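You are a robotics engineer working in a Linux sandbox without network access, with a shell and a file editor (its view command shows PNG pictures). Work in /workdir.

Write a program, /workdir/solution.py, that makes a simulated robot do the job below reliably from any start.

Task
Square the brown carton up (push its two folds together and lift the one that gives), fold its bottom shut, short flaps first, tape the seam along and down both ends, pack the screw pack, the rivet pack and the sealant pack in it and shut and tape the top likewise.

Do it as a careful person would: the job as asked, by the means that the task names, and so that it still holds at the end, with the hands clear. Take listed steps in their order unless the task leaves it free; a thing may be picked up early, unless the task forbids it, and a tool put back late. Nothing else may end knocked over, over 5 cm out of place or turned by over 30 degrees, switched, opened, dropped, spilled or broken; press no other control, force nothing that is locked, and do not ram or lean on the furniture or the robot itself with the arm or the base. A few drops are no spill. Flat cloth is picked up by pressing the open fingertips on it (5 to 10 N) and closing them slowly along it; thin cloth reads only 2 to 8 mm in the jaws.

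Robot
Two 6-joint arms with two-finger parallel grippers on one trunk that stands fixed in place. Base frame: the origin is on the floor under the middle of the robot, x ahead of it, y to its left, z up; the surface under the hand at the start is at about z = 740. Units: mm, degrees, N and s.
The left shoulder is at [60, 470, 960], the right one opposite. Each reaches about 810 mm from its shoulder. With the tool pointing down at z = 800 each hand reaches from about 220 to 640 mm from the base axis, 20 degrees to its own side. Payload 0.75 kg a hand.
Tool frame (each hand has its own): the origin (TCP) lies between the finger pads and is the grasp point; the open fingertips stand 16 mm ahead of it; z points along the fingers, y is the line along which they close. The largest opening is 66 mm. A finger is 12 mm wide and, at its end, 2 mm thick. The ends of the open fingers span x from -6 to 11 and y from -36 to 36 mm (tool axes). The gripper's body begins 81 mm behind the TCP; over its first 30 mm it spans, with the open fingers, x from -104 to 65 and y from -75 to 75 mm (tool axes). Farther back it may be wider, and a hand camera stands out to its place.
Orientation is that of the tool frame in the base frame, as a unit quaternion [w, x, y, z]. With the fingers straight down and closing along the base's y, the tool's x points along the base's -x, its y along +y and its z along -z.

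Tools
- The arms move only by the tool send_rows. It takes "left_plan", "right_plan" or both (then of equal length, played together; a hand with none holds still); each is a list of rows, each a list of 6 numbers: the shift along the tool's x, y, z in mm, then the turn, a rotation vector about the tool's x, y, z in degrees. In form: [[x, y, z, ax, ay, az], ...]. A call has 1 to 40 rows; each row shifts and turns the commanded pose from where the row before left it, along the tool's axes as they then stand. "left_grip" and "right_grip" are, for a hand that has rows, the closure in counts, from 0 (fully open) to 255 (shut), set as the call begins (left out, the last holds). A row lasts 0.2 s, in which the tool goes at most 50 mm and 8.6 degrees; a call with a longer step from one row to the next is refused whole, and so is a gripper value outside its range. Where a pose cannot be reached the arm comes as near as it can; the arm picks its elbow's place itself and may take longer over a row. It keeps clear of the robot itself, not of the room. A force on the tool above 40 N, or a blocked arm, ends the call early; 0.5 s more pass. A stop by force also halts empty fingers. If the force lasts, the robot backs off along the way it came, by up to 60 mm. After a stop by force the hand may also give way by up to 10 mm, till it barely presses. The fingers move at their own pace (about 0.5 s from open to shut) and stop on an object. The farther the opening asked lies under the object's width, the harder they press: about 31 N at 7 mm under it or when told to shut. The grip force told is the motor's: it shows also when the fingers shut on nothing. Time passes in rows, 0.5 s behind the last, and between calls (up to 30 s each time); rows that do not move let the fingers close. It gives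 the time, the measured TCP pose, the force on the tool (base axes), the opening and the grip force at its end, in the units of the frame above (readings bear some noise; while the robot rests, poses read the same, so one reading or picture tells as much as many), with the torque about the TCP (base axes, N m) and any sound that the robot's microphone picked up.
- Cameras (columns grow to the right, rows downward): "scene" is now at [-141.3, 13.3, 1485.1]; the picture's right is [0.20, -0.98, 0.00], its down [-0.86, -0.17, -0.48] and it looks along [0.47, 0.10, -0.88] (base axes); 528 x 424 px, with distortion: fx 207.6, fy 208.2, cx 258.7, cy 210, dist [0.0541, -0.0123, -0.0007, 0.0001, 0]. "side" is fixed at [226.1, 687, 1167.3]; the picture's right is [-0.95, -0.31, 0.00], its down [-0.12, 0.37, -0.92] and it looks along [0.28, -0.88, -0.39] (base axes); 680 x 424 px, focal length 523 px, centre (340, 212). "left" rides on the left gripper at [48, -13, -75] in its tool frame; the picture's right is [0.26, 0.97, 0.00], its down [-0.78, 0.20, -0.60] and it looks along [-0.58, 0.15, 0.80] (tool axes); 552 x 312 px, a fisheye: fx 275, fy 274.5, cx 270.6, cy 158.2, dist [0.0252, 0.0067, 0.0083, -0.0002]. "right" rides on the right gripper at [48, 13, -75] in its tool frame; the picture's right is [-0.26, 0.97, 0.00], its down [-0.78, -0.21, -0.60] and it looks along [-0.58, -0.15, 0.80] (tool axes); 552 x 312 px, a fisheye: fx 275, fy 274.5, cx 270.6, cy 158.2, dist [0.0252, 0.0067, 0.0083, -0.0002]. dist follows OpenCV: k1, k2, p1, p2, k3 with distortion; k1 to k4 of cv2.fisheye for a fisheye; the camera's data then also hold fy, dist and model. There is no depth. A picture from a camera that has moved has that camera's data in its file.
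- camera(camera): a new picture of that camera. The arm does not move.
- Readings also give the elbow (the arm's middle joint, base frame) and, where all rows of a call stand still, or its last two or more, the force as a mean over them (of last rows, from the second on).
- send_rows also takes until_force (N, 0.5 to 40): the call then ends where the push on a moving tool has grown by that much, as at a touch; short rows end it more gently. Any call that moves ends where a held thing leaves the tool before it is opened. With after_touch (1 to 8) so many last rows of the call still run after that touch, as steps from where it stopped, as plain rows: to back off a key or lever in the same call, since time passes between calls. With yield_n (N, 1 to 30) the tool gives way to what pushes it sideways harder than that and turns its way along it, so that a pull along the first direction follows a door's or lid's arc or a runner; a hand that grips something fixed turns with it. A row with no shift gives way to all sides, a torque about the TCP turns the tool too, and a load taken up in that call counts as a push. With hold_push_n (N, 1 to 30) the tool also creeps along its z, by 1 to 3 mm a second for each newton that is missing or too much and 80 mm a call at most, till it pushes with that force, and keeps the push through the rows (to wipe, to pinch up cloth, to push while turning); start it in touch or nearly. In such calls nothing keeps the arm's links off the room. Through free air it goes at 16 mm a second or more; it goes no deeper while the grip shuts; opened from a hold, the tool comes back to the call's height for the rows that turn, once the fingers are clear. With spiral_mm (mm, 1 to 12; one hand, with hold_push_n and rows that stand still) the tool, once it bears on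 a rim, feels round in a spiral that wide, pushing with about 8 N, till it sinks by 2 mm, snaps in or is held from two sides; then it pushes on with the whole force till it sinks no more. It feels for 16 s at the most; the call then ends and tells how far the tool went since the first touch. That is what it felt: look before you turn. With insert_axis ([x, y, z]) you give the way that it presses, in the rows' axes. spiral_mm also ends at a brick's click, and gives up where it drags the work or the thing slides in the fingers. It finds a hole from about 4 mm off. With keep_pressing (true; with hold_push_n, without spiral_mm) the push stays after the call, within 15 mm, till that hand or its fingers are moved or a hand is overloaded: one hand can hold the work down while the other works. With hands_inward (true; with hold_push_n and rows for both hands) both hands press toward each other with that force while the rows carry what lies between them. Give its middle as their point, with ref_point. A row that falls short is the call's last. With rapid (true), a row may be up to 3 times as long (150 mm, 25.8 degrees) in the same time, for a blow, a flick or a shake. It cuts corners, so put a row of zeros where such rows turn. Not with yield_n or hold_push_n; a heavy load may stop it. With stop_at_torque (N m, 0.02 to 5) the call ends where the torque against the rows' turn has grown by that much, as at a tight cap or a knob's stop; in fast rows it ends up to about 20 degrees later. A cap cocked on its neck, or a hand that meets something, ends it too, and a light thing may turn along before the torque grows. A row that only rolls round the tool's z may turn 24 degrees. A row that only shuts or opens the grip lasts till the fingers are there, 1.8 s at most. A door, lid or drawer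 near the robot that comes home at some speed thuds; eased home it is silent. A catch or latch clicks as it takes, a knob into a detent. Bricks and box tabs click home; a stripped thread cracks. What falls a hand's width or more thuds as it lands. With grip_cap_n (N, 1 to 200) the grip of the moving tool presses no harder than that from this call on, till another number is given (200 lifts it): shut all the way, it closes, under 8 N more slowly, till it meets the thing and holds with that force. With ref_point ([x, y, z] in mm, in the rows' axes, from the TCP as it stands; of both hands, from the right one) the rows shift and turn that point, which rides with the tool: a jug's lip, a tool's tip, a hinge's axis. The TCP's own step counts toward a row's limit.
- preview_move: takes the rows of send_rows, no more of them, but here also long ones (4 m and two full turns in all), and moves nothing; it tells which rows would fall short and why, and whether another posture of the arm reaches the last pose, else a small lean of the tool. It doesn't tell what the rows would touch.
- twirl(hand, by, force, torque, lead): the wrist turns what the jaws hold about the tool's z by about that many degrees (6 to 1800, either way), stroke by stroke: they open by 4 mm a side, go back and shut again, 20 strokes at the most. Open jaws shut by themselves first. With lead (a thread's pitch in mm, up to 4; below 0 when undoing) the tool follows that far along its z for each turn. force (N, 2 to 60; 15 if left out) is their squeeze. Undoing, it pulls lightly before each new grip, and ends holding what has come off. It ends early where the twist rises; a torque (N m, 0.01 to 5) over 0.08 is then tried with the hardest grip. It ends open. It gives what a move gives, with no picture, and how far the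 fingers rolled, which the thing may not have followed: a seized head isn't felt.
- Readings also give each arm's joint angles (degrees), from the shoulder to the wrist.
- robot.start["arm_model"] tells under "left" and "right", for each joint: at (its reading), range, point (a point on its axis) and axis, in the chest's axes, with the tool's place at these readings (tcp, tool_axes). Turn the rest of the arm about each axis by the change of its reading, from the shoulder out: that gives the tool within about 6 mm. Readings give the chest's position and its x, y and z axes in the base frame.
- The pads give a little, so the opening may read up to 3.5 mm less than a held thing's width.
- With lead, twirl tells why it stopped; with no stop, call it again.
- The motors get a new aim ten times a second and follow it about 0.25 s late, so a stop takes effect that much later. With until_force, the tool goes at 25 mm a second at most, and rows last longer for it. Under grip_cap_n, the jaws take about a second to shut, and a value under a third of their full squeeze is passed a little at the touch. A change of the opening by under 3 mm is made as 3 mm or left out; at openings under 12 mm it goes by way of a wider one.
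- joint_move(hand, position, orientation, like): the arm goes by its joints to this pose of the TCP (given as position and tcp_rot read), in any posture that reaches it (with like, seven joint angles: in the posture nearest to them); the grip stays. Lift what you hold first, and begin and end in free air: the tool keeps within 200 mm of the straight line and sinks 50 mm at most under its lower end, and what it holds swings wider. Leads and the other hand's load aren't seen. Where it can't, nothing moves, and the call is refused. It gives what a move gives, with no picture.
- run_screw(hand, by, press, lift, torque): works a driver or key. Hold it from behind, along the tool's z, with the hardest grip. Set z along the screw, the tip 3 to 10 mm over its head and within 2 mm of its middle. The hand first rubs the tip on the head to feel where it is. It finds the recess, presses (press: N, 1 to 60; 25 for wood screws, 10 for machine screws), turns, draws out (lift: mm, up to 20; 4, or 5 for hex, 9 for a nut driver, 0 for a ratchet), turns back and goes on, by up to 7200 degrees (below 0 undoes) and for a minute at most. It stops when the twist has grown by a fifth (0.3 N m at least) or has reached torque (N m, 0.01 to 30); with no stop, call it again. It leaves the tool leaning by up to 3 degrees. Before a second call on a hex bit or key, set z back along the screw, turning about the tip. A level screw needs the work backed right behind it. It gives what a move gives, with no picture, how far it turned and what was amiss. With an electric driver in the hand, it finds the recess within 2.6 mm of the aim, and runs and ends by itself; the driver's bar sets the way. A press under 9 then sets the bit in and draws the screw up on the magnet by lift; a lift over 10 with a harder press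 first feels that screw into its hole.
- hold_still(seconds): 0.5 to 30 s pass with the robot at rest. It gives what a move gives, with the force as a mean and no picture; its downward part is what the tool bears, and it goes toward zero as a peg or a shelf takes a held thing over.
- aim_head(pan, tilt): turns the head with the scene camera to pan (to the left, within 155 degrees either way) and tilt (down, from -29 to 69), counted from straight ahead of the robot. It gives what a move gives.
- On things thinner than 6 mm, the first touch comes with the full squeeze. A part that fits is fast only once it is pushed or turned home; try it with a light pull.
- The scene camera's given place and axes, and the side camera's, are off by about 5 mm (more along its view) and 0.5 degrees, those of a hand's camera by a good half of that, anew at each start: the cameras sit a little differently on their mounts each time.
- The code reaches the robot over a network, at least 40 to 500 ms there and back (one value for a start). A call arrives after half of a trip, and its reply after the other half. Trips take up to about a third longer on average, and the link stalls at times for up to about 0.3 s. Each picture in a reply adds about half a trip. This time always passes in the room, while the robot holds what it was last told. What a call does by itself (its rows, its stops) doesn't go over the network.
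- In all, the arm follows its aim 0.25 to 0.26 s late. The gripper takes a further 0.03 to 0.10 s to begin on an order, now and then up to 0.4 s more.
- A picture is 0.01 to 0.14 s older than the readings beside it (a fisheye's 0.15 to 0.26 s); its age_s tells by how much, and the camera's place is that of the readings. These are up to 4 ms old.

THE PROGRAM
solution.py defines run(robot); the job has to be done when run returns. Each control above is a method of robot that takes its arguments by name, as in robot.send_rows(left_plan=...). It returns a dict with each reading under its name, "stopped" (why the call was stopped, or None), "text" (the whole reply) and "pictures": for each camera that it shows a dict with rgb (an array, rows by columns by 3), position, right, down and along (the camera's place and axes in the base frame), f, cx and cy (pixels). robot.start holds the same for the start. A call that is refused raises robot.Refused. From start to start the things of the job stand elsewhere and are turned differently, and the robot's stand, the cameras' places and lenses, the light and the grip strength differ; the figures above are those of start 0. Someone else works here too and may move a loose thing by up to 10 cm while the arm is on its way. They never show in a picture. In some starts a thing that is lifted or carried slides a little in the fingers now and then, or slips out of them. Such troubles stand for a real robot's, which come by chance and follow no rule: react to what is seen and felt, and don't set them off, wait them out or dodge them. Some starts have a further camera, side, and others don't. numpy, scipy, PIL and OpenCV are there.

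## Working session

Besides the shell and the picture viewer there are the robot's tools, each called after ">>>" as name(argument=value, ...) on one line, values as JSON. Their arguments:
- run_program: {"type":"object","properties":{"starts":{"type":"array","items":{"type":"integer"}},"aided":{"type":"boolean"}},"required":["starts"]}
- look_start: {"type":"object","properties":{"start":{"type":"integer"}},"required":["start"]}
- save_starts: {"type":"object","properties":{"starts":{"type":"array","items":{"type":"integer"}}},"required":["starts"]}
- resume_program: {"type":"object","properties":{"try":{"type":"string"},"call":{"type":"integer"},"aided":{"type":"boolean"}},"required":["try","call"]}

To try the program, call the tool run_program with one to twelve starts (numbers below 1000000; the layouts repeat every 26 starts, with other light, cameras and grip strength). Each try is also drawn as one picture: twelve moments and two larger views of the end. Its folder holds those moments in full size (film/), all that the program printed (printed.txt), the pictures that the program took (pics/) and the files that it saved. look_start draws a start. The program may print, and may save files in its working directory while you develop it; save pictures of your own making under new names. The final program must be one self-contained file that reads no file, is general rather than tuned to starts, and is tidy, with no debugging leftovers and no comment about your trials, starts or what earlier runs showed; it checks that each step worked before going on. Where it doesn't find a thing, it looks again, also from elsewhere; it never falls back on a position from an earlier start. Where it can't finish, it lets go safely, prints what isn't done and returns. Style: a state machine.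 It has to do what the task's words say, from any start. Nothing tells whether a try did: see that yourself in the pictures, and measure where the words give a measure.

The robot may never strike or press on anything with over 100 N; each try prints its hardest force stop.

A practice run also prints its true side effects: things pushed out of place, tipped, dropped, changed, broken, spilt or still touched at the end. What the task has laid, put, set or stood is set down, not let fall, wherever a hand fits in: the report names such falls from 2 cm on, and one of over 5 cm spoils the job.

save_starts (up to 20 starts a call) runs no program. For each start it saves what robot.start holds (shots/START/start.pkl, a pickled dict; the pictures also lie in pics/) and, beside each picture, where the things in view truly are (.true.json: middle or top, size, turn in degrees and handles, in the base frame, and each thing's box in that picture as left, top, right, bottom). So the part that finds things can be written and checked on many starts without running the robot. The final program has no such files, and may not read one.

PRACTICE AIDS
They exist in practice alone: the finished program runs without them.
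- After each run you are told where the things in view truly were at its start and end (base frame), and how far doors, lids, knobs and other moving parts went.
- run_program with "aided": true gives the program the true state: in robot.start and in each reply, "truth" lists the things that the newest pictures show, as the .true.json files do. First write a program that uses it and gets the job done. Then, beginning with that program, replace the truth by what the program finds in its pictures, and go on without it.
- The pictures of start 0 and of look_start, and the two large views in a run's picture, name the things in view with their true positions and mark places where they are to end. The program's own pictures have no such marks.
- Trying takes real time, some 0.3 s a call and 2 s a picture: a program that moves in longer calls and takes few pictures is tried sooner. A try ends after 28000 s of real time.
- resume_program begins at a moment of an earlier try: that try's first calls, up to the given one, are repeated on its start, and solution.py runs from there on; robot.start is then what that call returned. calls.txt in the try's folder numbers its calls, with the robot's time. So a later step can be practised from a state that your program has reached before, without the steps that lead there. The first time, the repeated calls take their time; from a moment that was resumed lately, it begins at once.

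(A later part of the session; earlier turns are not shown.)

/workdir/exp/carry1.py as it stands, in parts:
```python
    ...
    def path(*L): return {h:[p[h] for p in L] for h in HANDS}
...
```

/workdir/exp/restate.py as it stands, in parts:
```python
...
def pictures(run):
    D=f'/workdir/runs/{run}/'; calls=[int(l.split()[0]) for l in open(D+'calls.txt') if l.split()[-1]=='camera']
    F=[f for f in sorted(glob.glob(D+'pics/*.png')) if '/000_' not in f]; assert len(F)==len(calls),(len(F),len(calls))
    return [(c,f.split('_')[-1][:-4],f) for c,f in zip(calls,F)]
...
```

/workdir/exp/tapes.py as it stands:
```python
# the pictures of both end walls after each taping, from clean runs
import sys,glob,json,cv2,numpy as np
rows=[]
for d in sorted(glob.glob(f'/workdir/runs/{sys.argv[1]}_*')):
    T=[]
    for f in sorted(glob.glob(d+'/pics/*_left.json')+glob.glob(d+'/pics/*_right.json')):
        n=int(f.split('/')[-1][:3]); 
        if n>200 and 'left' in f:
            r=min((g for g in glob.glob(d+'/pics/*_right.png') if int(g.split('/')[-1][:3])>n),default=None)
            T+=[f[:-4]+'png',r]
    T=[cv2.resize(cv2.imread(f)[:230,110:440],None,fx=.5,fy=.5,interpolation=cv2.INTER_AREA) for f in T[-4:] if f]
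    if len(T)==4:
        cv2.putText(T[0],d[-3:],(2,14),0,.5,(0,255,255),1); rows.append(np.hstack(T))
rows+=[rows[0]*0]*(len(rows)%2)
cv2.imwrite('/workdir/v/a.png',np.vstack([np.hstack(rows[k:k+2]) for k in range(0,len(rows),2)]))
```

>>> run_program(starts=[284,285,286,287,288,289,290,291,292,293,294,295])

```text
start 284: the program ran to its end; ended at 1011 s after 492 calls; force stops 0; side effects: sealant pack was let fall 2 cm into its place; picture: runs/127_start284/film.png
truly, at the start (base frame, mm): screw pack middle [326.0, 44.0, 760.0], turned -74.0 degrees; brown carton inside top [443.0, -232.0, 828.0], turned -91.0 degrees; rivet pack middle [446.0, 109.0, 758.0], turned -69.0 degrees; sealant pack middle [503.0, -4.0, 757.0], turned -122.0 degrees; brown carton back bottom flap middle [392.0, -401.0, 752.0], turned to 0.0 degrees (shut 90.0, open 0.0); brown carton front bottom flap middle [394.0, -231.0, 742.0], turned to 0.0 degrees (shut 90.0, open 0.0); brown carton left bottom flap middle [398.0, -196.0, 749.0], turned to 0.0 degrees (shut 90.0, open 0.0); brown carton back wall middle [486.0, -402.0, 752.0], turned to 178.0 degrees (shut 90.0, open 0.0); brown carton left wall middle [488.0, -197.0, 749.0], turned to 2.0 degrees (shut 90.0, open 0.0); brown carton back top flap middle [580.0, -404.0, 752.0], turned to 0.0 degrees (shut 90.0, open 0.0); brown carton front top flap middle [582.0, -234.0, 742.0], turned to 0.0 degrees (shut 90.0, open 0.0); brown carton left top flap middle [578.0, -199.0, 749.0], turned to 0.0 degrees (shut 90.0, open 0.0); red tape gun middle [432.0, -623.0, 769.0], turned -11.0 degrees
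truly, at the end (base frame, mm): brown carton middle [494.0, -138.0, 792.0], turned -77.0 degrees; screw pack middle [432.0, -101.0, 767.0], turned -165.0 degrees; brown carton inside top [410.0, -157.0, 748.0], turned -77.0 degrees; rivet pack middle [455.0, -216.0, 765.0], turned -166.0 degrees; sealant pack middle [376.0, -165.0, 764.0], turned -168.0 degrees; brown carton right top flap middle [427.0, -237.0, 839.0], turned to 90.0 degrees (shut 90.0, open 0.0); brown carton right wall middle [438.0, -279.0, 792.0], turned to 87.7 degrees (shut 90.0, open 0.0); red tape gun middle [435.0, -626.0, 769.0], turned -12.0 degrees; brown carton back top flap middle [369.0, -173.0, 843.0], turned to 90.2 degrees (shut 90.0, open 0.0)
truly, parts that move: brown carton back bottom flap turns from 90 (shut) to 0 (open) degrees: 0 at the start, -8.5 to 90.3 on the way, 90 at the end; brown carton front bottom flap turns from 90 (shut) to 0 (open) degrees: 0 at the start, -0.5 to 90.3 on the way, 90 at the end; brown carton left bottom flap turns from 90 (shut) to 0 (open) degrees: 0 at the start, 0 to 107.9 on the way, 89.7 at the end; brown carton back wall turns from 90 (shut) to 0 (open) degrees: 178 at the start, 89.4 to 178 on the way, 92.3 at the end; brown carton left wall turns from 90 (shut) to 0 (open) degrees: 2 at the start, 2 to 90.6 on the way, 87.7 at the end; brown carton back top flap turns from 90 (shut) to 0 (open) degrees: 0 at the start, -1.5 to 90.3 on the way, 90.2 at the end; brown carton front top flap turns from 90 (shut) to 0 (open) degrees: 0 at the start, 0 to 90.3 on the way, 90.3 at the end; brown carton left top flap turns from 90 (shut) to 0 (open) degrees: 0 at the start, -0.4 to 108.5 on the way, 90 at the end
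pack: the sealant pack is no longer where it was
pack: the sealant pack is no longer where it was
pack: the sealant pack is no longer where it was
pack: the sealant pack is no longer where it was

start 285: the program ran to its end; ended at 1311 s after 560 calls; force stops 1, the hardest at 44 N; side effects: none; picture: runs/127_start285/film.png
truly, at the start (base frame, mm): brown carton middle [395.0, -190.0, 742.0], turned -84.0 degrees; screw pack middle [370.0, 16.0, 760.0], turned -106.0 degrees; brown carton inside top [351.0, -194.0, 828.0], turned -84.0 degrees; rivet pack middle [446.0, 128.0, 758.0], turned -90.0 degrees; sealant pack middle [515.0, 12.0, 757.0], turned -58.0 degrees; brown carton left wall middle [391.0, -155.0, 749.0], turned to 2.0 degrees (shut 90.0, open 0.0); brown carton left bottom flap middle [302.0, -164.0, 749.0], turned to 0.0 degrees (shut 90.0, open 0.0); brown carton front bottom flap middle [302.0, -199.0, 742.0], turned to 0.0 degrees (shut 90.0, open 0.0); brown carton left top flap middle [481.0, -145.0, 749.0], turned to 0.0 degrees (shut 90.0, open 0.0); brown carton back wall middle [413.0, -359.0, 752.0], turned to 178.0 degrees (shut 90.0, open 0.0); brown carton front top flap middle [488.0, -180.0, 742.0], turned to 0.0 degrees (shut 90.0, open 0.0); brown carton back bottom flap middle [319.0, -368.0, 752.0], turned to 0.0 degrees (shut 90.0, open 0.0); brown carton back top flap middle [506.0, -349.0, 752.0], turned to 0.0 degrees (shut 90.0, open 0.0)
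truly, at the end (base frame, mm): brown carton middle [484.0, -134.0, 792.0], turned -74.0 degrees; screw pack middle [429.0, -105.0, 767.0], turned 18.0 degrees; brown carton inside top [401.0, -158.0, 748.0], turned -74.0 degrees; sealant pack middle [371.0, -174.0, 764.0], turned -162.0 degrees; brown carton right top flap middle [421.0, -237.0, 839.0], turned to 90.0 degrees (shut 90.0, open 0.0); brown carton right wall middle [434.0, -278.0, 792.0], turned to 87.7 degrees (shut 90.0, open 0.0); brown carton back top flap middle [360.0, -176.0, 843.0], turned to 90.2 degrees (shut 90.0, open 0.0)
truly, parts that move: brown carton left wall turns from 90 (shut) to 0 (open) degrees: 2 at the start, 2 to 90.5 on the way, 87.7 at the end; brown carton left bottom flap turns from 90 (shut) to 0 (open) degrees: 0 at the start, 0 to 98.8 on the way, 89.7 at the end; brown carton front bottom flap turns from 90 (shut) to 0 (open) degrees: 0 at the start, -1.5 to 90.3 on the way, 90 at the end; brown carton left top flap turns from 90 (shut) to 0 (open) degrees: 0 at the start, -0.2 to 106.9 on the way, 90 at the end; brown carton back wall turns from 90 (shut) to 0 (open) degrees: 178 at the start, 89.5 to 178 on the way, 92.3 at the end; brown carton front top flap turns from 90 (shut) to 0 (open) degrees: 0 at the start, 0 to 90.3 on the way, 90.3 at the end; brown carton back bottom flap turns from 90 (shut) to 0 (open) degrees: 0 at the start, -7.6 to 90.3 on the way, 90 at the end; brown carton back top flap turns from 90 (shut) to 0 (open) degrees: 0 at the start, -1 to 90.3 on the way, 90.2 at the end
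fetch_gun: the tape gun has not come along
shut_again: an arm was stopped on its way

start 286: the program ran to its end; ended at 981 s after 439 calls; force stops 0; side effects: none; picture: runs/127_start286/film.png
truly, at the start (base frame, mm): brown carton middle [480.0, -120.0, 742.0], turned -119.0 degrees; screw pack middle [335.0, 146.0, 760.0], turned -3.0 degrees; brown carton inside top [441.0, -99.0, 828.0], turned -119.0 degrees; rivet pack middle [428.0, 231.0, 758.0], turned -87.0 degrees; sealant pack middle [552.0, 128.0, 757.0], turned -63.0 degrees; brown carton back bottom flap middle [316.0, -225.0, 752.0], turned to 0.0 degrees (shut 90.0, open 0.0); brown carton front bottom flap middle [398.0, -76.0, 742.0], turned to 0.0 degrees (shut 90.0, open 0.0); brown carton left bottom flap middle [418.0, -47.0, 749.0], turned to 0.0 degrees (shut 90.0, open 0.0); brown carton right bottom flap middle [303.0, -257.0, 745.0], turned to -0.0 degrees (shut 90.0, open 0.0); brown carton back wall middle [399.0, -270.0, 752.0], turned to 178.0 degrees (shut 90.0, open 0.0); brown carton left wall middle [497.0, -90.0, 749.0], turned to 2.0 degrees (shut 90.0, open 0.0); brown carton back top flap middle [481.0, -315.0, 752.0], turned to 0.0 degrees (shut 90.0, open 0.0); brown carton front top flap middle [562.0, -165.0, 742.0], turned to 0.0 degrees (shut 90.0, open 0.0); brown carton left top flap middle [576.0, -133.0, 749.0], turned to 0.0 degrees (shut 90.0, open 0.0)
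truly, at the end (base frame, mm): brown carton middle [495.0, -136.0, 792.0], turned -77.0 degrees; screw pack middle [441.0, -99.0, 767.0], turned 18.0 degrees; brown carton inside top [410.0, -156.0, 748.0], turned -77.0 degrees; rivet pack middle [461.0, -206.0, 765.0], turned -166.0 degrees; sealant pack middle [384.0, -170.0, 764.0], turned 14.0 degrees; brown carton right top flap middle [428.0, -236.0, 839.0], turned to 90.0 degrees (shut 90.0, open 0.0); red tape gun middle [474.0, -540.0, 769.0], turned -4.0 degrees; brown carton right wall middle [439.0, -278.0, 792.0], turned to 87.8 degrees (shut 90.0, open 0.0); brown carton back top flap middle [369.0, -172.0, 843.0], turned to 90.2 degrees (shut 90.0, open 0.0)
truly, parts that move: brown carton back bottom flap turns from 90 (shut) to 0 (open) degrees: 0 at the start, -8.6 to 90.3 on the way, 90 at the end; brown carton front bottom flap turns from 90 (shut) to 0 (open) degrees: 0 at the start, -1.1 to 90.3 on the way, 90 at the end; brown carton left bottom flap turns from 90 (shut) to 0 (open) degrees: 0 at the start, 0 to 109.6 on the way, 89.7 at the end; brown carton right bottom flap turns from 90 (shut) to 0 (open) degrees: -0 at the start, -0 to 106.7 on the way, 89.7 at the end; brown carton back wall turns from 90 (shut) to 0 (open) degrees: 178 at the start, 89.4 to 178 on the way, 92.2 at the end; brown carton left wall turns from 90 (shut) to 0 (open) degrees: 2 at the start, 2 to 90.6 on the way, 87.8 at the end; brown carton back top flap turns from 90 (shut) to 0 (open) degrees: 0 at the start, -1.1 to 90.3 on the way, 90.2 at the end; brown carton front top flap turns from 90 (shut) to 0 (open) degrees: 0 at the start, 0 to 90.3 on the way, 90.3 at the end
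clear_bench: the rivet pack is no longer where it was

start 287: the program ran to its end; ended at 914 s after 427 calls; force stops 0; side effects: none; picture: runs/127_start287/film.png
truly, at the start (base frame, mm): brown carton middle [392.0, -98.0, 742.0], turned -58.0 degrees; screw pack middle [377.0, 96.0, 760.0], turned -120.0 degrees; brown carton inside top [354.0, -122.0, 828.0], turned -58.0 degrees; rivet pack middle [427.0, 209.0, 758.0], turned -78.0 degrees; sealant pack middle [591.0, 114.0, 757.0], turned -32.0 degrees; brown carton front bottom flap middle [312.0, -148.0, 742.0], turned to 0.0 degrees (shut 90.0, open 0.0); brown carton left bottom flap middle [297.0, -116.0, 749.0], turned to 0.0 degrees (shut 90.0, open 0.0); brown carton left wall middle [374.0, -69.0, 749.0], turned to 2.0 degrees (shut 90.0, open 0.0); brown carton back bottom flap middle [402.0, -292.0, 752.0], turned to 0.0 degrees (shut 90.0, open 0.0); brown carton back wall middle [482.0, -243.0, 752.0], turned to 178.0 degrees (shut 90.0, open 0.0); brown carton right bottom flap middle [424.0, -320.0, 745.0], turned to -0.0 degrees (shut 90.0, open 0.0); brown carton front top flap middle [472.0, -49.0, 742.0], turned to 0.0 degrees (shut 90.0, open 0.0); brown carton right wall middle [500.0, -273.0, 745.0], turned to 2.0 degrees (shut 90.0, open 0.0); brown carton left top flap middle [450.0, -21.0, 749.0], turned to 0.0 degrees (shut 90.0, open 0.0); brown carton back top flap middle [561.0, -193.0, 752.0], turned to 0.0 degrees (shut 90.0, open 0.0); brown carton right top flap middle [577.0, -225.0, 745.0], turned to -0.0 degrees (shut 90.0, open 0.0)
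truly, at the end (base frame, mm): brown carton middle [479.0, -136.0, 792.0], turned -77.0 degrees; screw pack middle [424.0, -100.0, 767.0], turned 14.0 degrees; brown carton inside top [395.0, -156.0, 748.0], turned -77.0 degrees; rivet pack middle [444.0, -205.0, 765.0], turned -165.0 degrees; sealant pack middle [365.0, -172.0, 764.0], turned 14.0 degrees; brown carton right top flap middle [411.0, -236.0, 839.0], turned to 90.0 degrees (shut 90.0, open 0.0); red tape gun middle [422.0, -517.0, 769.0], turned 0.0 degrees; brown carton right wall middle [422.0, -278.0, 792.0], turned to 87.8 degrees (shut 90.0, open 0.0); brown carton back top flap middle [353.0, -172.0, 843.0], turned to 90.2 degrees (shut 90.0, open 0.0)
truly, parts that move: brown carton front bottom flap turns from 90 (shut) to 0 (open) degrees: 0 at the start, -1.5 to 90.3 on the way, 90 at the end; brown carton left bottom flap turns from 90 (shut) to 0 (open) degrees: 0 at the start, 0 to 105.4 on the way, 89.7 at the end; brown carton left wall turns from 90 (shut) to 0 (open) degrees: 2 at the start, 2 to 90.4 on the way, 87.8 at the end; brown carton back bottom flap turns from 90 (shut) to 0 (open) degrees: 0 at the start, -7.5 to 90.3 on the way, 90 at the end; brown carton back wall turns from 90 (shut) to 0 (open) degrees: 178 at the start, 89.6 to 178 on the way, 92.2 at the end; brown carton right bottom flap turns from 90 (shut) to 0 (open) degrees: -0 at the start, -0.4 to 97.4 on the way, 89.7 at the end; brown carton front top flap turns from 90 (shut) to 0 (open) degrees: 0 at the start, -0.7 to 90.3 on the way, 90.3 at the end; brown carton right wall turns from 90 (shut) to 0 (open) degrees: 2 at the start, 2 to 90.4 on the way, 87.8 at the end

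start 288: the program ran to its end; ended at 1214 s after 454 calls; force stops 0; side effects: none; picture: runs/127_start288/film.png
truly, at the start (base frame, mm): brown carton middle [519.0, -160.0, 742.0], turned -111.0 degrees; screw pack middle [329.0, 69.0, 760.0], turned 140.0 degrees; brown carton inside top [478.0, -144.0, 828.0], turned -111.0 degrees; rivet pack middle [476.0, 123.0, 758.0], turned -118.0 degrees; sealant pack middle [469.0, 36.0, 757.0], turned -80.0 degrees; brown carton back bottom flap middle [372.0, -286.0, 752.0], turned to 0.0 degrees (shut 90.0, open 0.0); brown carton front bottom flap middle [432.0, -127.0, 742.0], turned to 0.0 degrees (shut 90.0, open 0.0); brown carton left bottom flap middle [448.0, -96.0, 749.0], turned to 0.0 degrees (shut 90.0, open 0.0); brown carton right bottom flap middle [363.0, -320.0, 745.0], turned to -0.0 degrees (shut 90.0, open 0.0); brown carton back wall middle [460.0, -319.0, 752.0], turned to 178.0 degrees (shut 90.0, open 0.0); brown carton left wall middle [532.0, -127.0, 749.0], turned to 2.0 degrees (shut 90.0, open 0.0); brown carton back top flap middle [548.0, -352.0, 752.0], turned to 0.0 degrees (shut 90.0, open 0.0); brown carton front top flap middle [607.0, -193.0, 742.0], turned to 0.0 degrees (shut 90.0, open 0.0); brown carton left top flap middle [616.0, -159.0, 749.0], turned to 0.0 degrees (shut 90.0, open 0.0)
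truly, at the end (base frame, mm): brown carton middle [494.0, -138.0, 792.0], turned -77.0 degrees; screw pack middle [434.0, -101.0, 767.0], turned -165.0 degrees; brown carton inside top [410.0, -158.0, 748.0], turned -77.0 degrees; rivet pack middle [458.0, -208.0, 765.0], turned 14.0 degrees; sealant pack middle [378.0, -166.0, 764.0], turned 13.0 degrees; brown carton right top flap middle [427.0, -238.0, 839.0], turned to 90.0 degrees (shut 90.0, open 0.0); brown carton right wall middle [439.0, -280.0, 792.0], turned to 87.7 degrees (shut 90.0, open 0.0); brown carton back top flap middle [369.0, -174.0, 843.0], turned to 90.2 degrees (shut 90.0, open 0.0)
truly, parts that move: brown carton back bottom flap turns from 90 (shut) to 0 (open) degrees: 0 at the start, -8 to 90.3 on the way, 90 at the end; brown carton front bottom flap turns from 90 (shut) to 0 (open) degrees: 0 at the start, -1 to 90.3 on the way, 90 at the end; brown carton left bottom flap turns from 90 (shut) to 0 (open) degrees: 0 at the start, 0 to 112.4 on the way, 89.7 at the end; brown carton right bottom flap turns from 90 (shut) to 0 (open) degrees: -0 at the start, -0.6 to 109.4 on the way, 89.7 at the end; brown carton back wall turns from 90 (shut) to 0 (open) degrees: 178 at the start, 89.5 to 178 on the way, 92.3 at the end; brown carton left wall turns from 90 (shut) to 0 (open) degrees: 2 at the start, 2 to 90.5 on the way, 87.7 at the end; brown carton back top flap turns from 90 (shut) to 0 (open) degrees: 0 at the start, -1.4 to 90.3 on the way, 90.2 at the end; brown carton front top flap turns from 90 (shut) to 0 (open) degrees: 0 at the start, -2.4 to 90.3 on the way, 90.3 at the end

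start 289: the program ran to its end; ended at 977 s after 449 calls; force stops 0; side effects: none; picture: runs/127_start289/film.png
truly, at the start (base frame, mm): brown carton middle [489.0, -132.0, 742.0], turned -120.0 degrees; screw pack middle [387.0, 134.0, 760.0], turned -93.0 degrees; brown carton inside top [450.0, -110.0, 828.0], turned -120.0 degrees; rivet pack middle [421.0, 228.0, 758.0], turned -92.0 degrees; sealant pack middle [520.0, 119.0, 757.0], turned 143.0 degrees; brown carton front bottom flap middle [408.0, -86.0, 742.0], turned to 0.0 degrees (shut 90.0, open 0.0); brown carton back bottom flap middle [323.0, -233.0, 752.0], turned to 0.0 degrees (shut 90.0, open 0.0); brown carton left bottom flap middle [429.0, -57.0, 749.0], turned to 0.0 degrees (shut 90.0, open 0.0); brown carton back wall middle [405.0, -280.0, 752.0], turned to 178.0 degrees (shut 90.0, open 0.0); brown carton left wall middle [507.0, -102.0, 749.0], turned to 2.0 degrees (shut 90.0, open 0.0); brown carton right bottom flap middle [309.0, -265.0, 745.0], turned to -0.0 degrees (shut 90.0, open 0.0); brown carton front top flap middle [571.0, -179.0, 742.0], turned to 0.0 degrees (shut 90.0, open 0.0); brown carton left top flap middle [585.0, -147.0, 749.0], turned to 0.0 degrees (shut 90.0, open 0.0); brown carton back top flap middle [486.0, -327.0, 752.0], turned to 0.0 degrees (shut 90.0, open 0.0); red tape gun middle [455.0, -523.0, 769.0], turned 8.0 degrees
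truly, at the end (base frame, mm): brown carton middle [489.0, -132.0, 792.0], turned -75.0 degrees; screw pack middle [433.0, -97.0, 767.0], turned 16.0 degrees; brown carton inside top [405.0, -154.0, 748.0], turned -75.0 degrees; rivet pack middle [456.0, -205.0, 765.0], turned -165.0 degrees; sealant pack middle [376.0, -163.0, 764.0], turned -166.0 degrees; brown carton right top flap middle [424.0, -233.0, 839.0], turned to 90.0 degrees (shut 90.0, open 0.0); red tape gun middle [462.0, -527.0, 769.0], turned 7.0 degrees; brown carton right wall middle [436.0, -275.0, 792.0], turned to 87.8 degrees (shut 90.0, open 0.0)
truly, parts that move: brown carton front bottom flap turns from 90 (shut) to 0 (open) degrees: 0 at the start, -0.9 to 90.3 on the way, 90 at the end; brown carton back bottom flap turns from 90 (shut) to 0 (open) degrees: 0 at the start, -8.8 to 90.3 on the way, 90 at the end; brown carton left bottom flap turns from 90 (shut) to 0 (open) degrees: 0 at the start, 0 to 107.4 on the way, 89.7 at the end; brown carton back wall turns from 90 (shut) to 0 (open) degrees: 178 at the start, 89.2 to 178 on the way, 92.2 at the end; brown carton left wall turns from 90 (shut) to 0 (open) degrees: 2 at the start, 2 to 90.9 on the way, 87.8 at the end; brown carton right bottom flap turns from 90 (shut) to 0 (open) degrees: -0 at the start, -0 to 106.7 on the way, 89.7 at the end; brown carton front top flap turns from 90 (shut) to 0 (open) degrees: 0 at the start, -0.2 to 90.3 on the way, 90.3 at the end; brown carton left top flap turns from 90 (shut) to 0 (open) degrees: 0 at the start, -0.2 to 106.3 on the way, 90 at the end

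start 290: the program ran to its end; ended at 981 s after 435 calls; force stops 0; side effects: none; picture: runs/127_start290/film.png
truly, at the start (base frame, mm): brown carton middle [463.0, -75.0, 742.0], turned -105.0 degrees; screw pack middle [347.0, 114.0, 760.0], turned 108.0 degrees; brown carton inside top [420.0, -64.0, 828.0], turned -105.0 degrees; rivet pack middle [449.0, 224.0, 758.0], turned -109.0 degrees; sealant pack middle [495.0, 122.0, 757.0], turned -85.0 degrees; brown carton left bottom flap middle [385.0, -18.0, 749.0], turned to 0.0 degrees (shut 90.0, open 0.0); brown carton front bottom flap middle [372.0, -51.0, 742.0], turned to 0.0 degrees (shut 90.0, open 0.0); brown carton back bottom flap middle [328.0, -215.0, 752.0], turned to 0.0 degrees (shut 90.0, open 0.0); brown carton left wall middle [472.0, -41.0, 749.0], turned to 2.0 degrees (shut 90.0, open 0.0); brown carton back wall middle [419.0, -239.0, 752.0], turned to 178.0 degrees (shut 90.0, open 0.0); brown carton left top flap middle [559.0, -65.0, 749.0], turned to 0.0 degrees (shut 90.0, open 0.0); brown carton front top flap middle [553.0, -100.0, 742.0], turned to 0.0 degrees (shut 90.0, open 0.0); brown carton back top flap middle [509.0, -264.0, 752.0], turned to 0.0 degrees (shut 90.0, open 0.0); carton leaflet middle [752.0, 9.0, 873.0], turned -86.0 degrees
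truly, at the end (base frame, mm): brown carton middle [491.0, -144.0, 792.0], turned -76.0 degrees; screw pack middle [435.0, -105.0, 767.0], turned 16.0 degrees; brown carton inside top [406.0, -164.0, 748.0], turned -76.0 degrees; rivet pack middle [454.0, -214.0, 765.0], turned 12.0 degrees; sealant pack middle [375.0, -174.0, 764.0], turned -167.0 degrees; brown carton right top flap middle [425.0, -240.0, 839.0], turned to 90.0 degrees (shut 90.0, open 0.0); red tape gun middle [473.0, -522.0, 769.0], turned 0.0 degrees; brown carton right wall middle [435.0, -282.0, 792.0], turned to 90.3 degrees (shut 90.0, open 0.0); brown carton back top flap middle [363.0, -173.0, 843.0], turned to 90.2 degrees (shut 90.0, open 0.0)
truly, parts that move: brown carton left bottom flap turns from 90 (shut) to 0 (open) degrees: 0 at the start, 0 to 109 on the way, 89.7 at the end; brown carton front bottom flap turns from 90 (shut) to 0 (open) degrees: 0 at the start, -1.4 to 90.3 on the way, 90 at the end; brown carton back bottom flap turns from 90 (shut) to 0 (open) degrees: 0 at the start, -9.1 to 90.3 on the way, 90 at the end; brown carton left wall turns from 90 (shut) to 0 (open) degrees: 2 at the start, 2 to 90.6 on the way, 90.3 at the end; brown carton back wall turns from 90 (shut) to 0 (open) degrees: 178 at the start, 89.4 to 178 on the way, 89.7 at the end; brown carton left top flap turns from 90 (shut) to 0 (open) degrees: 0 at the start, -0.2 to 111.5 on the way, 90 at the end; brown carton front top flap turns from 90 (shut) to 0 (open) degrees: 0 at the start, -2.1 to 90.3 on the way, 90.3 at the end; brown carton back top flap turns from 90 (shut) to 0 (open) degrees: 0 at the start, -2 to 90.3 on the way, 90.2 at the end

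start 291: the program ran to its end; ended at 950 s after 448 calls; force stops 0; side effects: none; picture: runs/127_start291/film.png
truly, at the start (base frame, mm): brown carton middle [507.0, -209.0, 742.0], turned -95.0 degrees; screw pack middle [311.0, 74.0, 760.0], turned 59.0 degrees; brown carton inside top [462.0, -205.0, 828.0], turned -95.0 degrees; rivet pack middle [382.0, 189.0, 758.0], turned -88.0 degrees; sealant pack middle [483.0, 64.0, 757.0], turned -86.0 degrees; brown carton left bottom flap middle [420.0, -166.0, 749.0], turned to 0.0 degrees (shut 90.0, open 0.0); brown carton front bottom flap middle [413.0, -201.0, 742.0], turned to 0.0 degrees (shut 90.0, open 0.0); brown carton back bottom flap middle [399.0, -370.0, 752.0], turned to 0.0 degrees (shut 90.0, open 0.0); brown carton left wall middle [510.0, -174.0, 749.0], turned to 2.0 degrees (shut 90.0, open 0.0); brown carton right bottom flap middle [400.0, -406.0, 745.0], turned to -0.0 degrees (shut 90.0, open 0.0); brown carton back wall middle [493.0, -378.0, 752.0], turned to 178.0 degrees (shut 90.0, open 0.0); brown carton left top flap middle [599.0, -181.0, 749.0], turned to 0.0 degrees (shut 90.0, open 0.0); brown carton front top flap middle [600.0, -216.0, 742.0], turned to 0.0 degrees (shut 90.0, open 0.0); brown carton back top flap middle [586.0, -386.0, 752.0], turned to 0.0 degrees (shut 90.0, open 0.0)
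truly, at the end (base frame, mm): brown carton middle [494.0, -137.0, 792.0], turned -77.0 degrees; screw pack middle [433.0, -98.0, 767.0], turned -166.0 degrees; brown carton inside top [410.0, -156.0, 748.0], turned -77.0 degrees; rivet pack middle [453.0, -209.0, 765.0], turned 13.0 degrees; sealant pack middle [374.0, -162.0, 764.0], turned -168.0 degrees; brown carton right top flap middle [427.0, -236.0, 839.0], turned to 90.0 degrees (shut 90.0, open 0.0); brown carton right wall middle [438.0, -278.0, 792.0], turned to 87.8 degrees (shut 90.0, open 0.0); red tape gun middle [458.0, -573.0, 769.0], turned 2.0 degrees; brown carton back top flap middle [369.0, -172.0, 843.0], turned to 90.2 degrees (shut 90.0, open 0.0)
truly, parts that move: brown carton left bottom flap turns from 90 (shut) to 0 (open) degrees: 0 at the start, 0 to 98.7 on the way, 89.7 at the end; brown carton front bottom flap turns from 90 (shut) to 0 (open) degrees: 0 at the start, -0.5 to 90.3 on the way, 90 at the end; brown carton back bottom flap turns from 90 (shut) to 0 (open) degrees: 0 at the start, -8.2 to 90.3 on the way, 90 at the end; brown carton left wall turns from 90 (shut) to 0 (open) degrees: 2 at the start, 2 to 91.1 on the way, 87.8 at the end; brown carton right bottom flap turns from 90 (shut) to 0 (open) degrees: -0 at the start, -1.1 to 106.8 on the way, 89.7 at the end; brown carton back wall turns from 90 (shut) to 0 (open) degrees: 178 at the start, 89 to 178 on the way, 92.2 at the end; brown carton left top flap turns from 90 (shut) to 0 (open) degrees: 0 at the start, -0.2 to 107.3 on the way, 90 at the end; brown carton front top flap turns from 90 (shut) to 0 (open) degrees: 0 at the start, -1.8 to 90.3 on the way, 90.3 at the end
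clear_bench: the sealant pack is no longer where it was

start 292: the program ran to its end; ended at 770 s after 382 calls; force stops 0; side effects: parcel screws is still touched; parcel rivets is still touched; parcel sealant is still touched; picture: runs/127_start292/film.png
truly, at the start (base frame, mm): screw pack middle [325.0, -59.0, 760.0], turned -176.0 degrees; brown carton inside top [520.0, -322.0, 829.0], turned -89.0 degrees; rivet pack middle [403.0, 58.0, 758.0], turned -75.0 degrees; sealant pack middle [571.0, -24.0, 757.0], turned 172.0 degrees; brown carton front bottom flap middle [471.0, -323.0, 742.0], turned to 0.1 degrees (shut 90.0, open 0.0); brown carton left bottom flap middle [474.0, -288.0, 749.0], turned to 0.0 degrees (shut 90.0, open 0.0); brown carton back bottom flap middle [474.0, -493.0, 752.0], turned to 0.0 degrees (shut 90.0, open 0.0); brown carton right bottom flap middle [479.0, -528.0, 745.0], turned to -0.0 degrees (shut 90.0, open 0.0); brown carton left wall middle [564.0, -286.0, 749.0], turned to 2.0 degrees (shut 90.0, open 0.0); brown carton back wall middle [568.0, -491.0, 752.0], turned to 178.0 degrees (shut 90.0, open 0.0); red tape gun middle [470.0, -688.0, 769.0], turned -5.0 degrees; brown carton left top flap middle [654.0, -284.0, 749.0], turned to 0.0 degrees (shut 90.0, open 0.0); brown carton front top flap middle [659.0, -319.0, 742.0], turned to 0.0 degrees (shut 90.0, open 0.0); brown carton back top flap middle [662.0, -489.0, 752.0], turned to -0.0 degrees (shut 90.0, open 0.0); brown carton right top flap middle [659.0, -524.0, 745.0], turned to 0.0 degrees (shut 90.0, open 0.0)
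truly, at the end (base frame, mm): brown carton middle [374.0, -320.0, 915.0], turned 82.0 degrees; screw pack middle [75.0, -89.0, 853.0], turned -91.0 degrees; brown carton inside top [330.0, -314.0, 829.0], turned 82.0 degrees; rivet pack middle [76.0, 0.0, 851.0], turned -91.0 degrees; sealant pack middle [66.0, 92.0, 850.0], turned 88.0 degrees; brown carton front top flap middle [467.0, -333.0, 912.0], turned to 4.6 degrees (shut 90.0, open 0.0); brown carton front bottom flap middle [292.0, -309.0, 887.0], turned to 42.0 degrees (shut 90.0, open 0.0); brown carton left wall middle [357.0, -439.0, 828.0], turned to 88.9 degrees (shut 90.0, open 0.0); brown carton left top flap middle [446.0, -451.0, 828.0], turned to 1.3 degrees (shut 90.0, open 0.0); brown carton left bottom flap middle [315.0, -390.0, 829.0], turned to 87.7 degrees (shut 90.0, open 0.0); brown carton right bottom flap middle [335.0, -234.0, 828.0], turned to 85.4 degrees (shut 90.0, open 0.0); brown carton right wall middle [391.0, -198.0, 829.0], turned to 88.9 degrees (shut 90.0, open 0.0); brown carton right top flap middle [480.0, -211.0, 829.0], turned to 0.5 degrees (shut 90.0, open 0.0)
truly, parts that move: brown carton front bottom flap turns from 90 (shut) to 0 (open) degrees: 0.1 at the start, -1.1 to 90.3 on the way, 42 at the end; brown carton left bottom flap turns from 90 (shut) to 0 (open) degrees: 0 at the start, 0 to 112.5 on the way, 87.7 at the end; brown carton back bottom flap turns from 90 (shut) to 0 (open) degrees: 0 at the start, -8.8 to 42 on the way, 4.1 at the end; brown carton right bottom flap turns from 90 (shut) to 0 (open) degrees: -0 at the start, -0.5 to 110.1 on the way, 85.4 at the end; brown carton left wall turns from 90 (shut) to 0 (open) degrees: 2 at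 the start, 2 to 92.1 on the way, 88.9 at the end; brown carton back wall turns from 90 (shut) to 0 (open) degrees: 178 at the start, 87.8 to 178 on the way, 91.1 at the end; brown carton left top flap turns from 90 (shut) to 0 (open) degrees: 0 at the start, -0.2 to 1.3 on the way, 1.3 at the end; brown carton front top flap turns from 90 (shut) to 0 (open) degrees: 0 at the start, -1.2 to 13.2 on the way, 4.6 at the end
keep_shut: the carton is not as it should be
recover: the carton cannot be made out
fold_long: the carton is not as it should be
fold_long: the carton is not as it should be
recover: the carton cannot be made out
recover: the carton cannot be made out
fold_long: the carton is not as it should be
fold_long: the carton is not as it should be
fold_long: the left hand cannot get to [ 374. -132.  949.]
recover: the carton cannot be made out
fold_long: the carton is not as it should be
Not done: shutting and taping its bottom, packing the screw pack, packing the rivet pack, packing the sealant pack, shutting and taping its top

start 293: the program ran to its end; ended at 973 s after 431 calls; force stops 0; side effects: none; picture: runs/127_start293/film.png
truly, at the start (base frame, mm): brown carton middle [438.0, -223.0, 742.0], turned -87.0 degrees; screw pack middle [332.0, -5.0, 760.0], turned -50.0 degrees; brown carton inside top [393.0, -226.0, 828.0], turned -87.0 degrees; rivet pack middle [456.0, 118.0, 758.0], turned -74.0 degrees; sealant pack middle [535.0, 8.0, 757.0], turned -88.0 degrees; brown carton left bottom flap middle [346.0, -193.0, 749.0], turned to 0.0 degrees (shut 90.0, open 0.0); brown carton front bottom flap middle [344.0, -228.0, 742.0], turned to 0.0 degrees (shut 90.0, open 0.0); brown carton left wall middle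 [436.0, -188.0, 749.0], turned to 2.0 degrees (shut 90.0, open 0.0); brown carton back bottom flap middle [352.0, -398.0, 752.0], turned to 0.0 degrees (shut 90.0, open 0.0); brown carton back wall middle [446.0, -393.0, 752.0], turned to 178.0 degrees (shut 90.0, open 0.0); brown carton left top flap middle [526.0, -184.0, 749.0], turned to 0.0 degrees (shut 90.0, open 0.0); brown carton front top flap middle [531.0, -219.0, 742.0], turned to 0.0 degrees (shut 90.0, open 0.0); brown carton back top flap middle [540.0, -388.0, 752.0], turned to 0.0 degrees (shut 90.0, open 0.0)
truly, at the end (base frame, mm): brown carton middle [504.0, -140.0, 792.0], turned -74.0 degrees; screw pack middle [441.0, -105.0, 767.0], turned 17.0 degrees; brown carton inside top [420.0, -164.0, 748.0], turned -74.0 degrees; rivet pack middle [470.0, -212.0, 765.0], turned -162.0 degrees; sealant pack middle [389.0, -181.0, 764.0], turned 18.0 degrees; brown carton right top flap middle [441.0, -243.0, 839.0], turned to 90.0 degrees (shut 90.0, open 0.0); brown carton right wall middle [454.0, -284.0, 792.0], turned to 87.7 degrees (shut 90.0, open 0.0); brown carton back top flap middle [380.0, -182.0, 843.0], turned to 90.2 degrees (shut 90.0, open 0.0)
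truly, parts that move: brown carton left bottom flap turns from 90 (shut) to 0 (open) degrees: 0 at the start, 0 to 109.5 on the way, 89.7 at the end; brown carton front bottom flap turns from 90 (shut) to 0 (open) degrees: 0 at the start, -1 to 90.3 on the way, 90 at the end; brown carton left wall turns from 90 (shut) to 0 (open) degrees: 2 at the start, 2 to 90.4 on the way, 87.7 at the end; brown carton back bottom flap turns from 90 (shut) to 0 (open) degrees: 0 at the start, -8.9 to 90.3 on the way, 90 at the end; brown carton back wall turns from 90 (shut) to 0 (open) degrees: 178 at the start, 89.6 to 178 on the way, 92.3 at the end; brown carton left top flap turns from 90 (shut) to 0 (open) degrees: 0 at the start, -0.2 to 109.1 on the way, 90 at the end; brown carton front top flap turns from 90 (shut) to 0 (open) degrees: 0 at the start, -0.4 to 90.3 on the way, 90.3 at the end; brown carton back top flap turns from 90 (shut) to 0 (open) degrees: 0 at the start, -1.3 to 90.3 on the way, 90.2 at the end

start 294: the program ran to its end; ended at 982 s after 428 calls; force stops 0; side effects: none; picture: runs/127_start294/film.png
truly, at the start (base frame, mm): brown carton middle [357.0, -176.0, 742.0], turned -82.0 degrees; screw pack middle [309.0, 74.0, 760.0], turned 51.0 degrees; brown carton inside top [313.0, -182.0, 828.0], turned -82.0 degrees; rivet pack middle [396.0, 177.0, 758.0], turned -101.0 degrees; sealant pack middle [517.0, 76.0, 757.0], turned 70.0 degrees; brown carton back wall middle [381.0, -344.0, 752.0], turned to 178.0 degrees (shut 90.0, open 0.0); brown carton back top flap middle [474.0, -331.0, 752.0], turned to 0.0 degrees (shut 90.0, open 0.0); brown carton front top flap middle [450.0, -163.0, 742.0], turned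 to 0.0 degrees (shut 90.0, open 0.0); brown carton left top flap middle [441.0, -128.0, 749.0], turned to 0.0 degrees (shut 90.0, open 0.0); brown carton left wall middle [352.0, -141.0, 749.0], turned to 2.0 degrees (shut 90.0, open 0.0); brown carton back bottom flap middle [288.0, -358.0, 752.0], turned to 0.0 degrees (shut 90.0, open 0.0); brown carton front bottom flap middle [264.0, -189.0, 742.0], turned to 0.0 degrees (shut 90.0, open 0.0); brown carton left bottom flap middle [263.0, -154.0, 749.0], turned to 0.0 degrees (shut 90.0, open 0.0); red tape gun middle [409.0, -575.0, 769.0], turned -1.0 degrees; carton leaflet middle [752.0, 0.0, 873.0], turned -93.0 degrees
truly, at the end (base frame, mm): brown carton middle [487.0, -135.0, 792.0], turned -76.0 degrees; screw pack middle [429.0, -95.0, 767.0], turned -162.0 degrees; brown carton inside top [403.0, -155.0, 748.0], turned -76.0 degrees; rivet pack middle [452.0, -210.0, 765.0], turned -167.0 degrees; sealant pack middle [373.0, -161.0, 764.0], turned -168.0 degrees; brown carton right top flap middle [421.0, -235.0, 839.0], turned to 90.0 degrees (shut 90.0, open 0.0); red tape gun middle [406.0, -580.0, 769.0], turned -1.0 degrees; brown carton right wall middle [432.0, -276.0, 792.0], turned to 87.8 degrees (shut 90.0, open 0.0); brown carton back top flap middle [362.0, -171.0, 843.0], turned to 90.2 degrees (shut 90.0, open 0.0)
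truly, parts that move: brown carton back wall turns from 90 (shut) to 0 (open) degrees: 178 at the start, 89.5 to 178 on the way, 92.2 at the end; brown carton back top flap turns from 90 (shut) to 0 (open) degrees: 0 at the start, -1.9 to 90.3 on the way, 90.2 at the end; brown carton front top flap turns from 90 (shut) to 0 (open) degrees: 0 at the start, -1.9 to 90.3 on the way, 90.3 at the end; brown carton left top flap turns from 90 (shut) to 0 (open) degrees: 0 at the start, -0.2 to 108.9 on the way, 90 at the end; brown carton left wall turns from 90 (shut) to 0 (open) degrees: 2 at the start, 2 to 90.5 on the way, 87.8 at the end; brown carton back bottom flap turns from 90 (shut) to 0 (open) degrees: 0 at the start, -8.5 to 90.3 on the way, 90 at the end; brown carton front bottom flap turns from 90 (shut) to 0 (open) degrees: 0 at the start, -1 to 90.3 on the way, 90 at the end; brown carton left bottom flap turns from 90 (shut) to 0 (open) degrees: 0 at the start, 0 to 103.2 on the way, 89.7 at the end

start 295: the program ran to its end; ended at 936 s after 423 calls; force stops 0; side effects: none; picture: runs/127_start295/film.png
truly, at the start (base frame, mm): brown carton middle [413.0, -271.0, 742.0], turned -85.0 degrees; screw pack middle [304.0, -30.0, 760.0], turned 162.0 degrees; brown carton inside top [369.0, -275.0, 828.0], turned -85.0 degrees; rivet pack middle [426.0, 76.0, 758.0], turned -80.0 degrees; sealant pack middle [516.0, -46.0, 757.0], turned -14.0 degrees; brown carton back wall middle [427.0, -441.0, 752.0], turned to 178.0 degrees (shut 90.0, open 0.0); brown carton back bottom flap middle [334.0, -448.0, 752.0], turned to 0.0 degrees (shut 90.0, open 0.0); brown carton right wall middle [430.0, -476.0, 745.0], turned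 to 2.0 degrees (shut 90.0, open 0.0); brown carton right bottom flap middle [340.0, -483.0, 745.0], turned to -0.0 degrees (shut 90.0, open 0.0); brown carton back top flap middle [521.0, -433.0, 752.0], turned to 0.0 degrees (shut 90.0, open 0.0); brown carton front bottom flap middle [320.0, -279.0, 742.0], turned to 0.0 degrees (shut 90.0, open 0.0); red tape gun middle [409.0, -651.0, 769.0], turned -1.0 degrees; brown carton left wall middle [410.0, -236.0, 749.0], turned to 2.0 degrees (shut 90.0, open 0.0); brown carton left bottom flap middle [321.0, -244.0, 749.0], turned to 0.0 degrees (shut 90.0, open 0.0); brown carton front top flap middle [507.0, -264.0, 742.0], turned to 0.0 degrees (shut 90.0, open 0.0); brown carton left top flap middle [500.0, -229.0, 749.0], turned to 0.0 degrees (shut 90.0, open 0.0)
truly, at the end (base frame, mm): brown carton middle [491.0, -139.0, 792.0], turned -77.0 degrees; screw pack middle [428.0, -100.0, 767.0], turned 13.0 degrees; brown carton inside top [406.0, -159.0, 748.0], turned -77.0 degrees; rivet pack middle [453.0, -208.0, 765.0], turned 14.0 degrees; sealant pack middle [371.0, -167.0, 764.0], turned -167.0 degrees; brown carton right top flap middle [424.0, -239.0, 839.0], turned to 90.0 degrees (shut 90.0, open 0.0); brown carton right wall middle [435.0, -280.0, 792.0], turned to 87.9 degrees (shut 90.0, open 0.0); brown carton back top flap middle [365.0, -175.0, 843.0], turned to 90.2 degrees (shut 90.0, open 0.0)
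truly, parts that move: brown carton back wall turns from 90 (shut) to 0 (open) degrees: 178 at the start, 89.2 to 178 on the way, 92.1 at the end; brown carton back bottom flap turns from 90 (shut) to 0 (open) degrees: 0 at the start, -8.8 to 90.3 on the way, 90 at the end; brown carton right wall turns from 90 (shut) to 0 (open) degrees: 2 at the start, 2 to 90.8 on the way, 87.9 at the end; brown carton right bottom flap turns from 90 (shut) to 0 (open) degrees: -0 at the start, -0.5 to 110.1 on the way, 89.7 at the end; brown carton back top flap turns from 90 (shut) to 0 (open) degrees: 0 at the start, -1.4 to 90.3 on the way, 90.2 at the end; brown carton front bottom flap turns from 90 (shut) to 0 (open) degrees: 0 at the start, -0.8 to 90.3 on the way, 90 at the end; brown carton left wall turns from 90 (shut) to 0 (open) degrees: 2 at the start, 2 to 90.8 on the way, 87.9 at the end; brown carton left bottom flap turns from 90 (shut) to 0 (open) degrees: 0 at the start, 0 to 111.4 on the way, 89.7 at the end
```

```bash
cd /workdir; python3 exp/tapes.py 127; python3 - <<'X'
import sys; sys.path.insert(0,'exp')
from restate import *
P=pictures('127_start292'); print([(c,f.split('/')[-1][:5]) for c,h,f in P if 150<c<270])
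X
```

```text
[(151, '178_s'), (160, '188_s'), (166, '195_s'), (171, '200_s'), (180, '210_s'), (183, '213_s'), (202, '234_s'), (204, '236_s'), (208, '240_r'), (217, '249_s'), (219, '251_s'), (223, '255_l'), (227, '259_r'), (230, '262_s'), (232, '264_s'), (236, '268_l'), (240, '272_r'), (242, '274_s'), (244, '276_s'), (248, '280_l'), (252, '284_r'), (255, '287_s'), (257, '289_s'), (261, '293_l'), (263, '295_s'), (265, '297_s'), (269, '301_l')]
```

View /workdir/v/a.png

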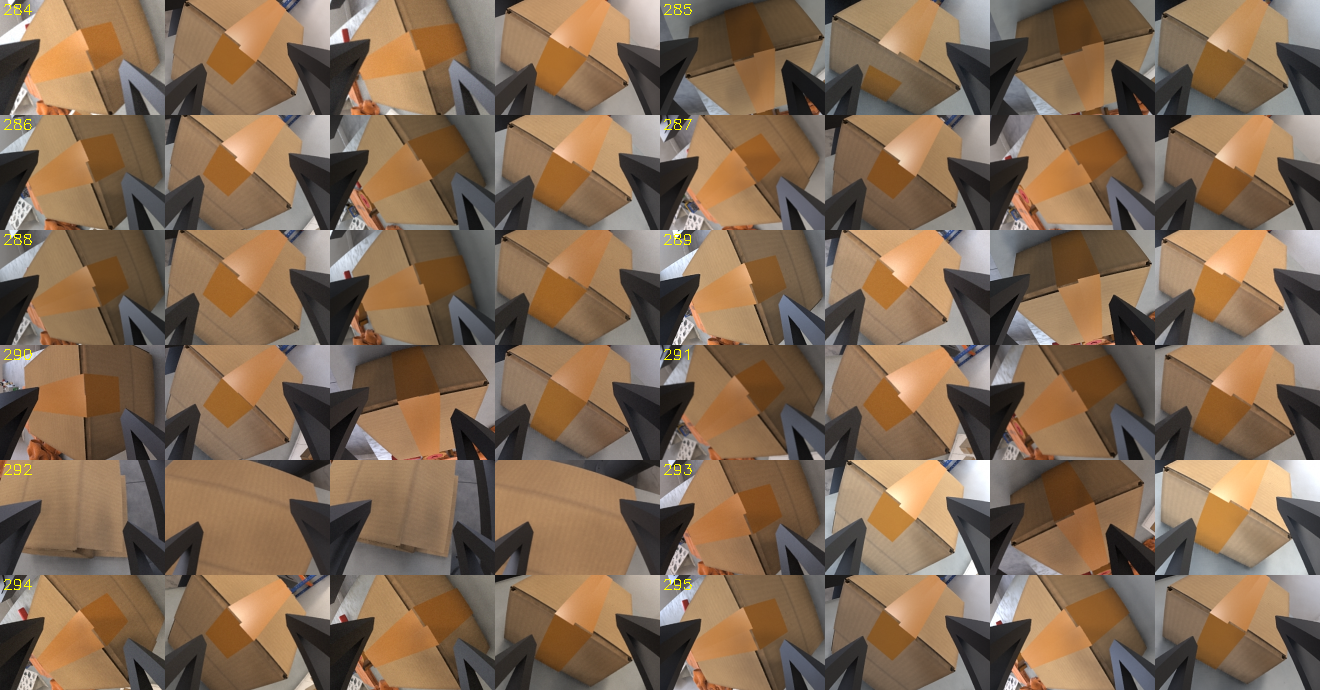

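```bash
cd /workdir && python3 - <<'X'
import glob,cv2,numpy as np
def im(s,n):
    i=cv2.resize(cv2.imread(f'runs/127_start{s}/pics/{n}_scene.png')[90:310,130:400],None,fx=1.25,fy=1.25,interpolation=cv2.INTER_CUBIC); cv2.putText(i,f'{s}/{n}',(4,16),0,.55,(0,255,255),1); return i
cv2.imwrite('v/a.png',np.vstack([np.hstack([im(292,n) for n in (188,195,200,210)]),np.hstack([im(292,n) for n in (213,234,249,262)])]))
X
sed -n 183,204p runs/127_start292/calls.txt | awk '{printf "%s:%s ",$1,$2}'; ls runs/127_start292/film
```

```text
183:388.6 184:391.0 185:394.0 186:398.7 187:399.5 188:401.3 189:403.0 190:404.2 191:406.0 192:409.3 193:416.9 194:425.6 195:426.8 196:428.3 197:429.4 198:431.2 199:433.6 200:437.6 201:441.8 202:441.9 203:443.4 204:443.5 00_0s.png
01_123s.png
02_200s.png
03_302s.png
04_444s.png
05_519s.png
06_581s.png
07_632s.png
08_663s.png
09_720s.png
10_745s.png
11_770s.png
```

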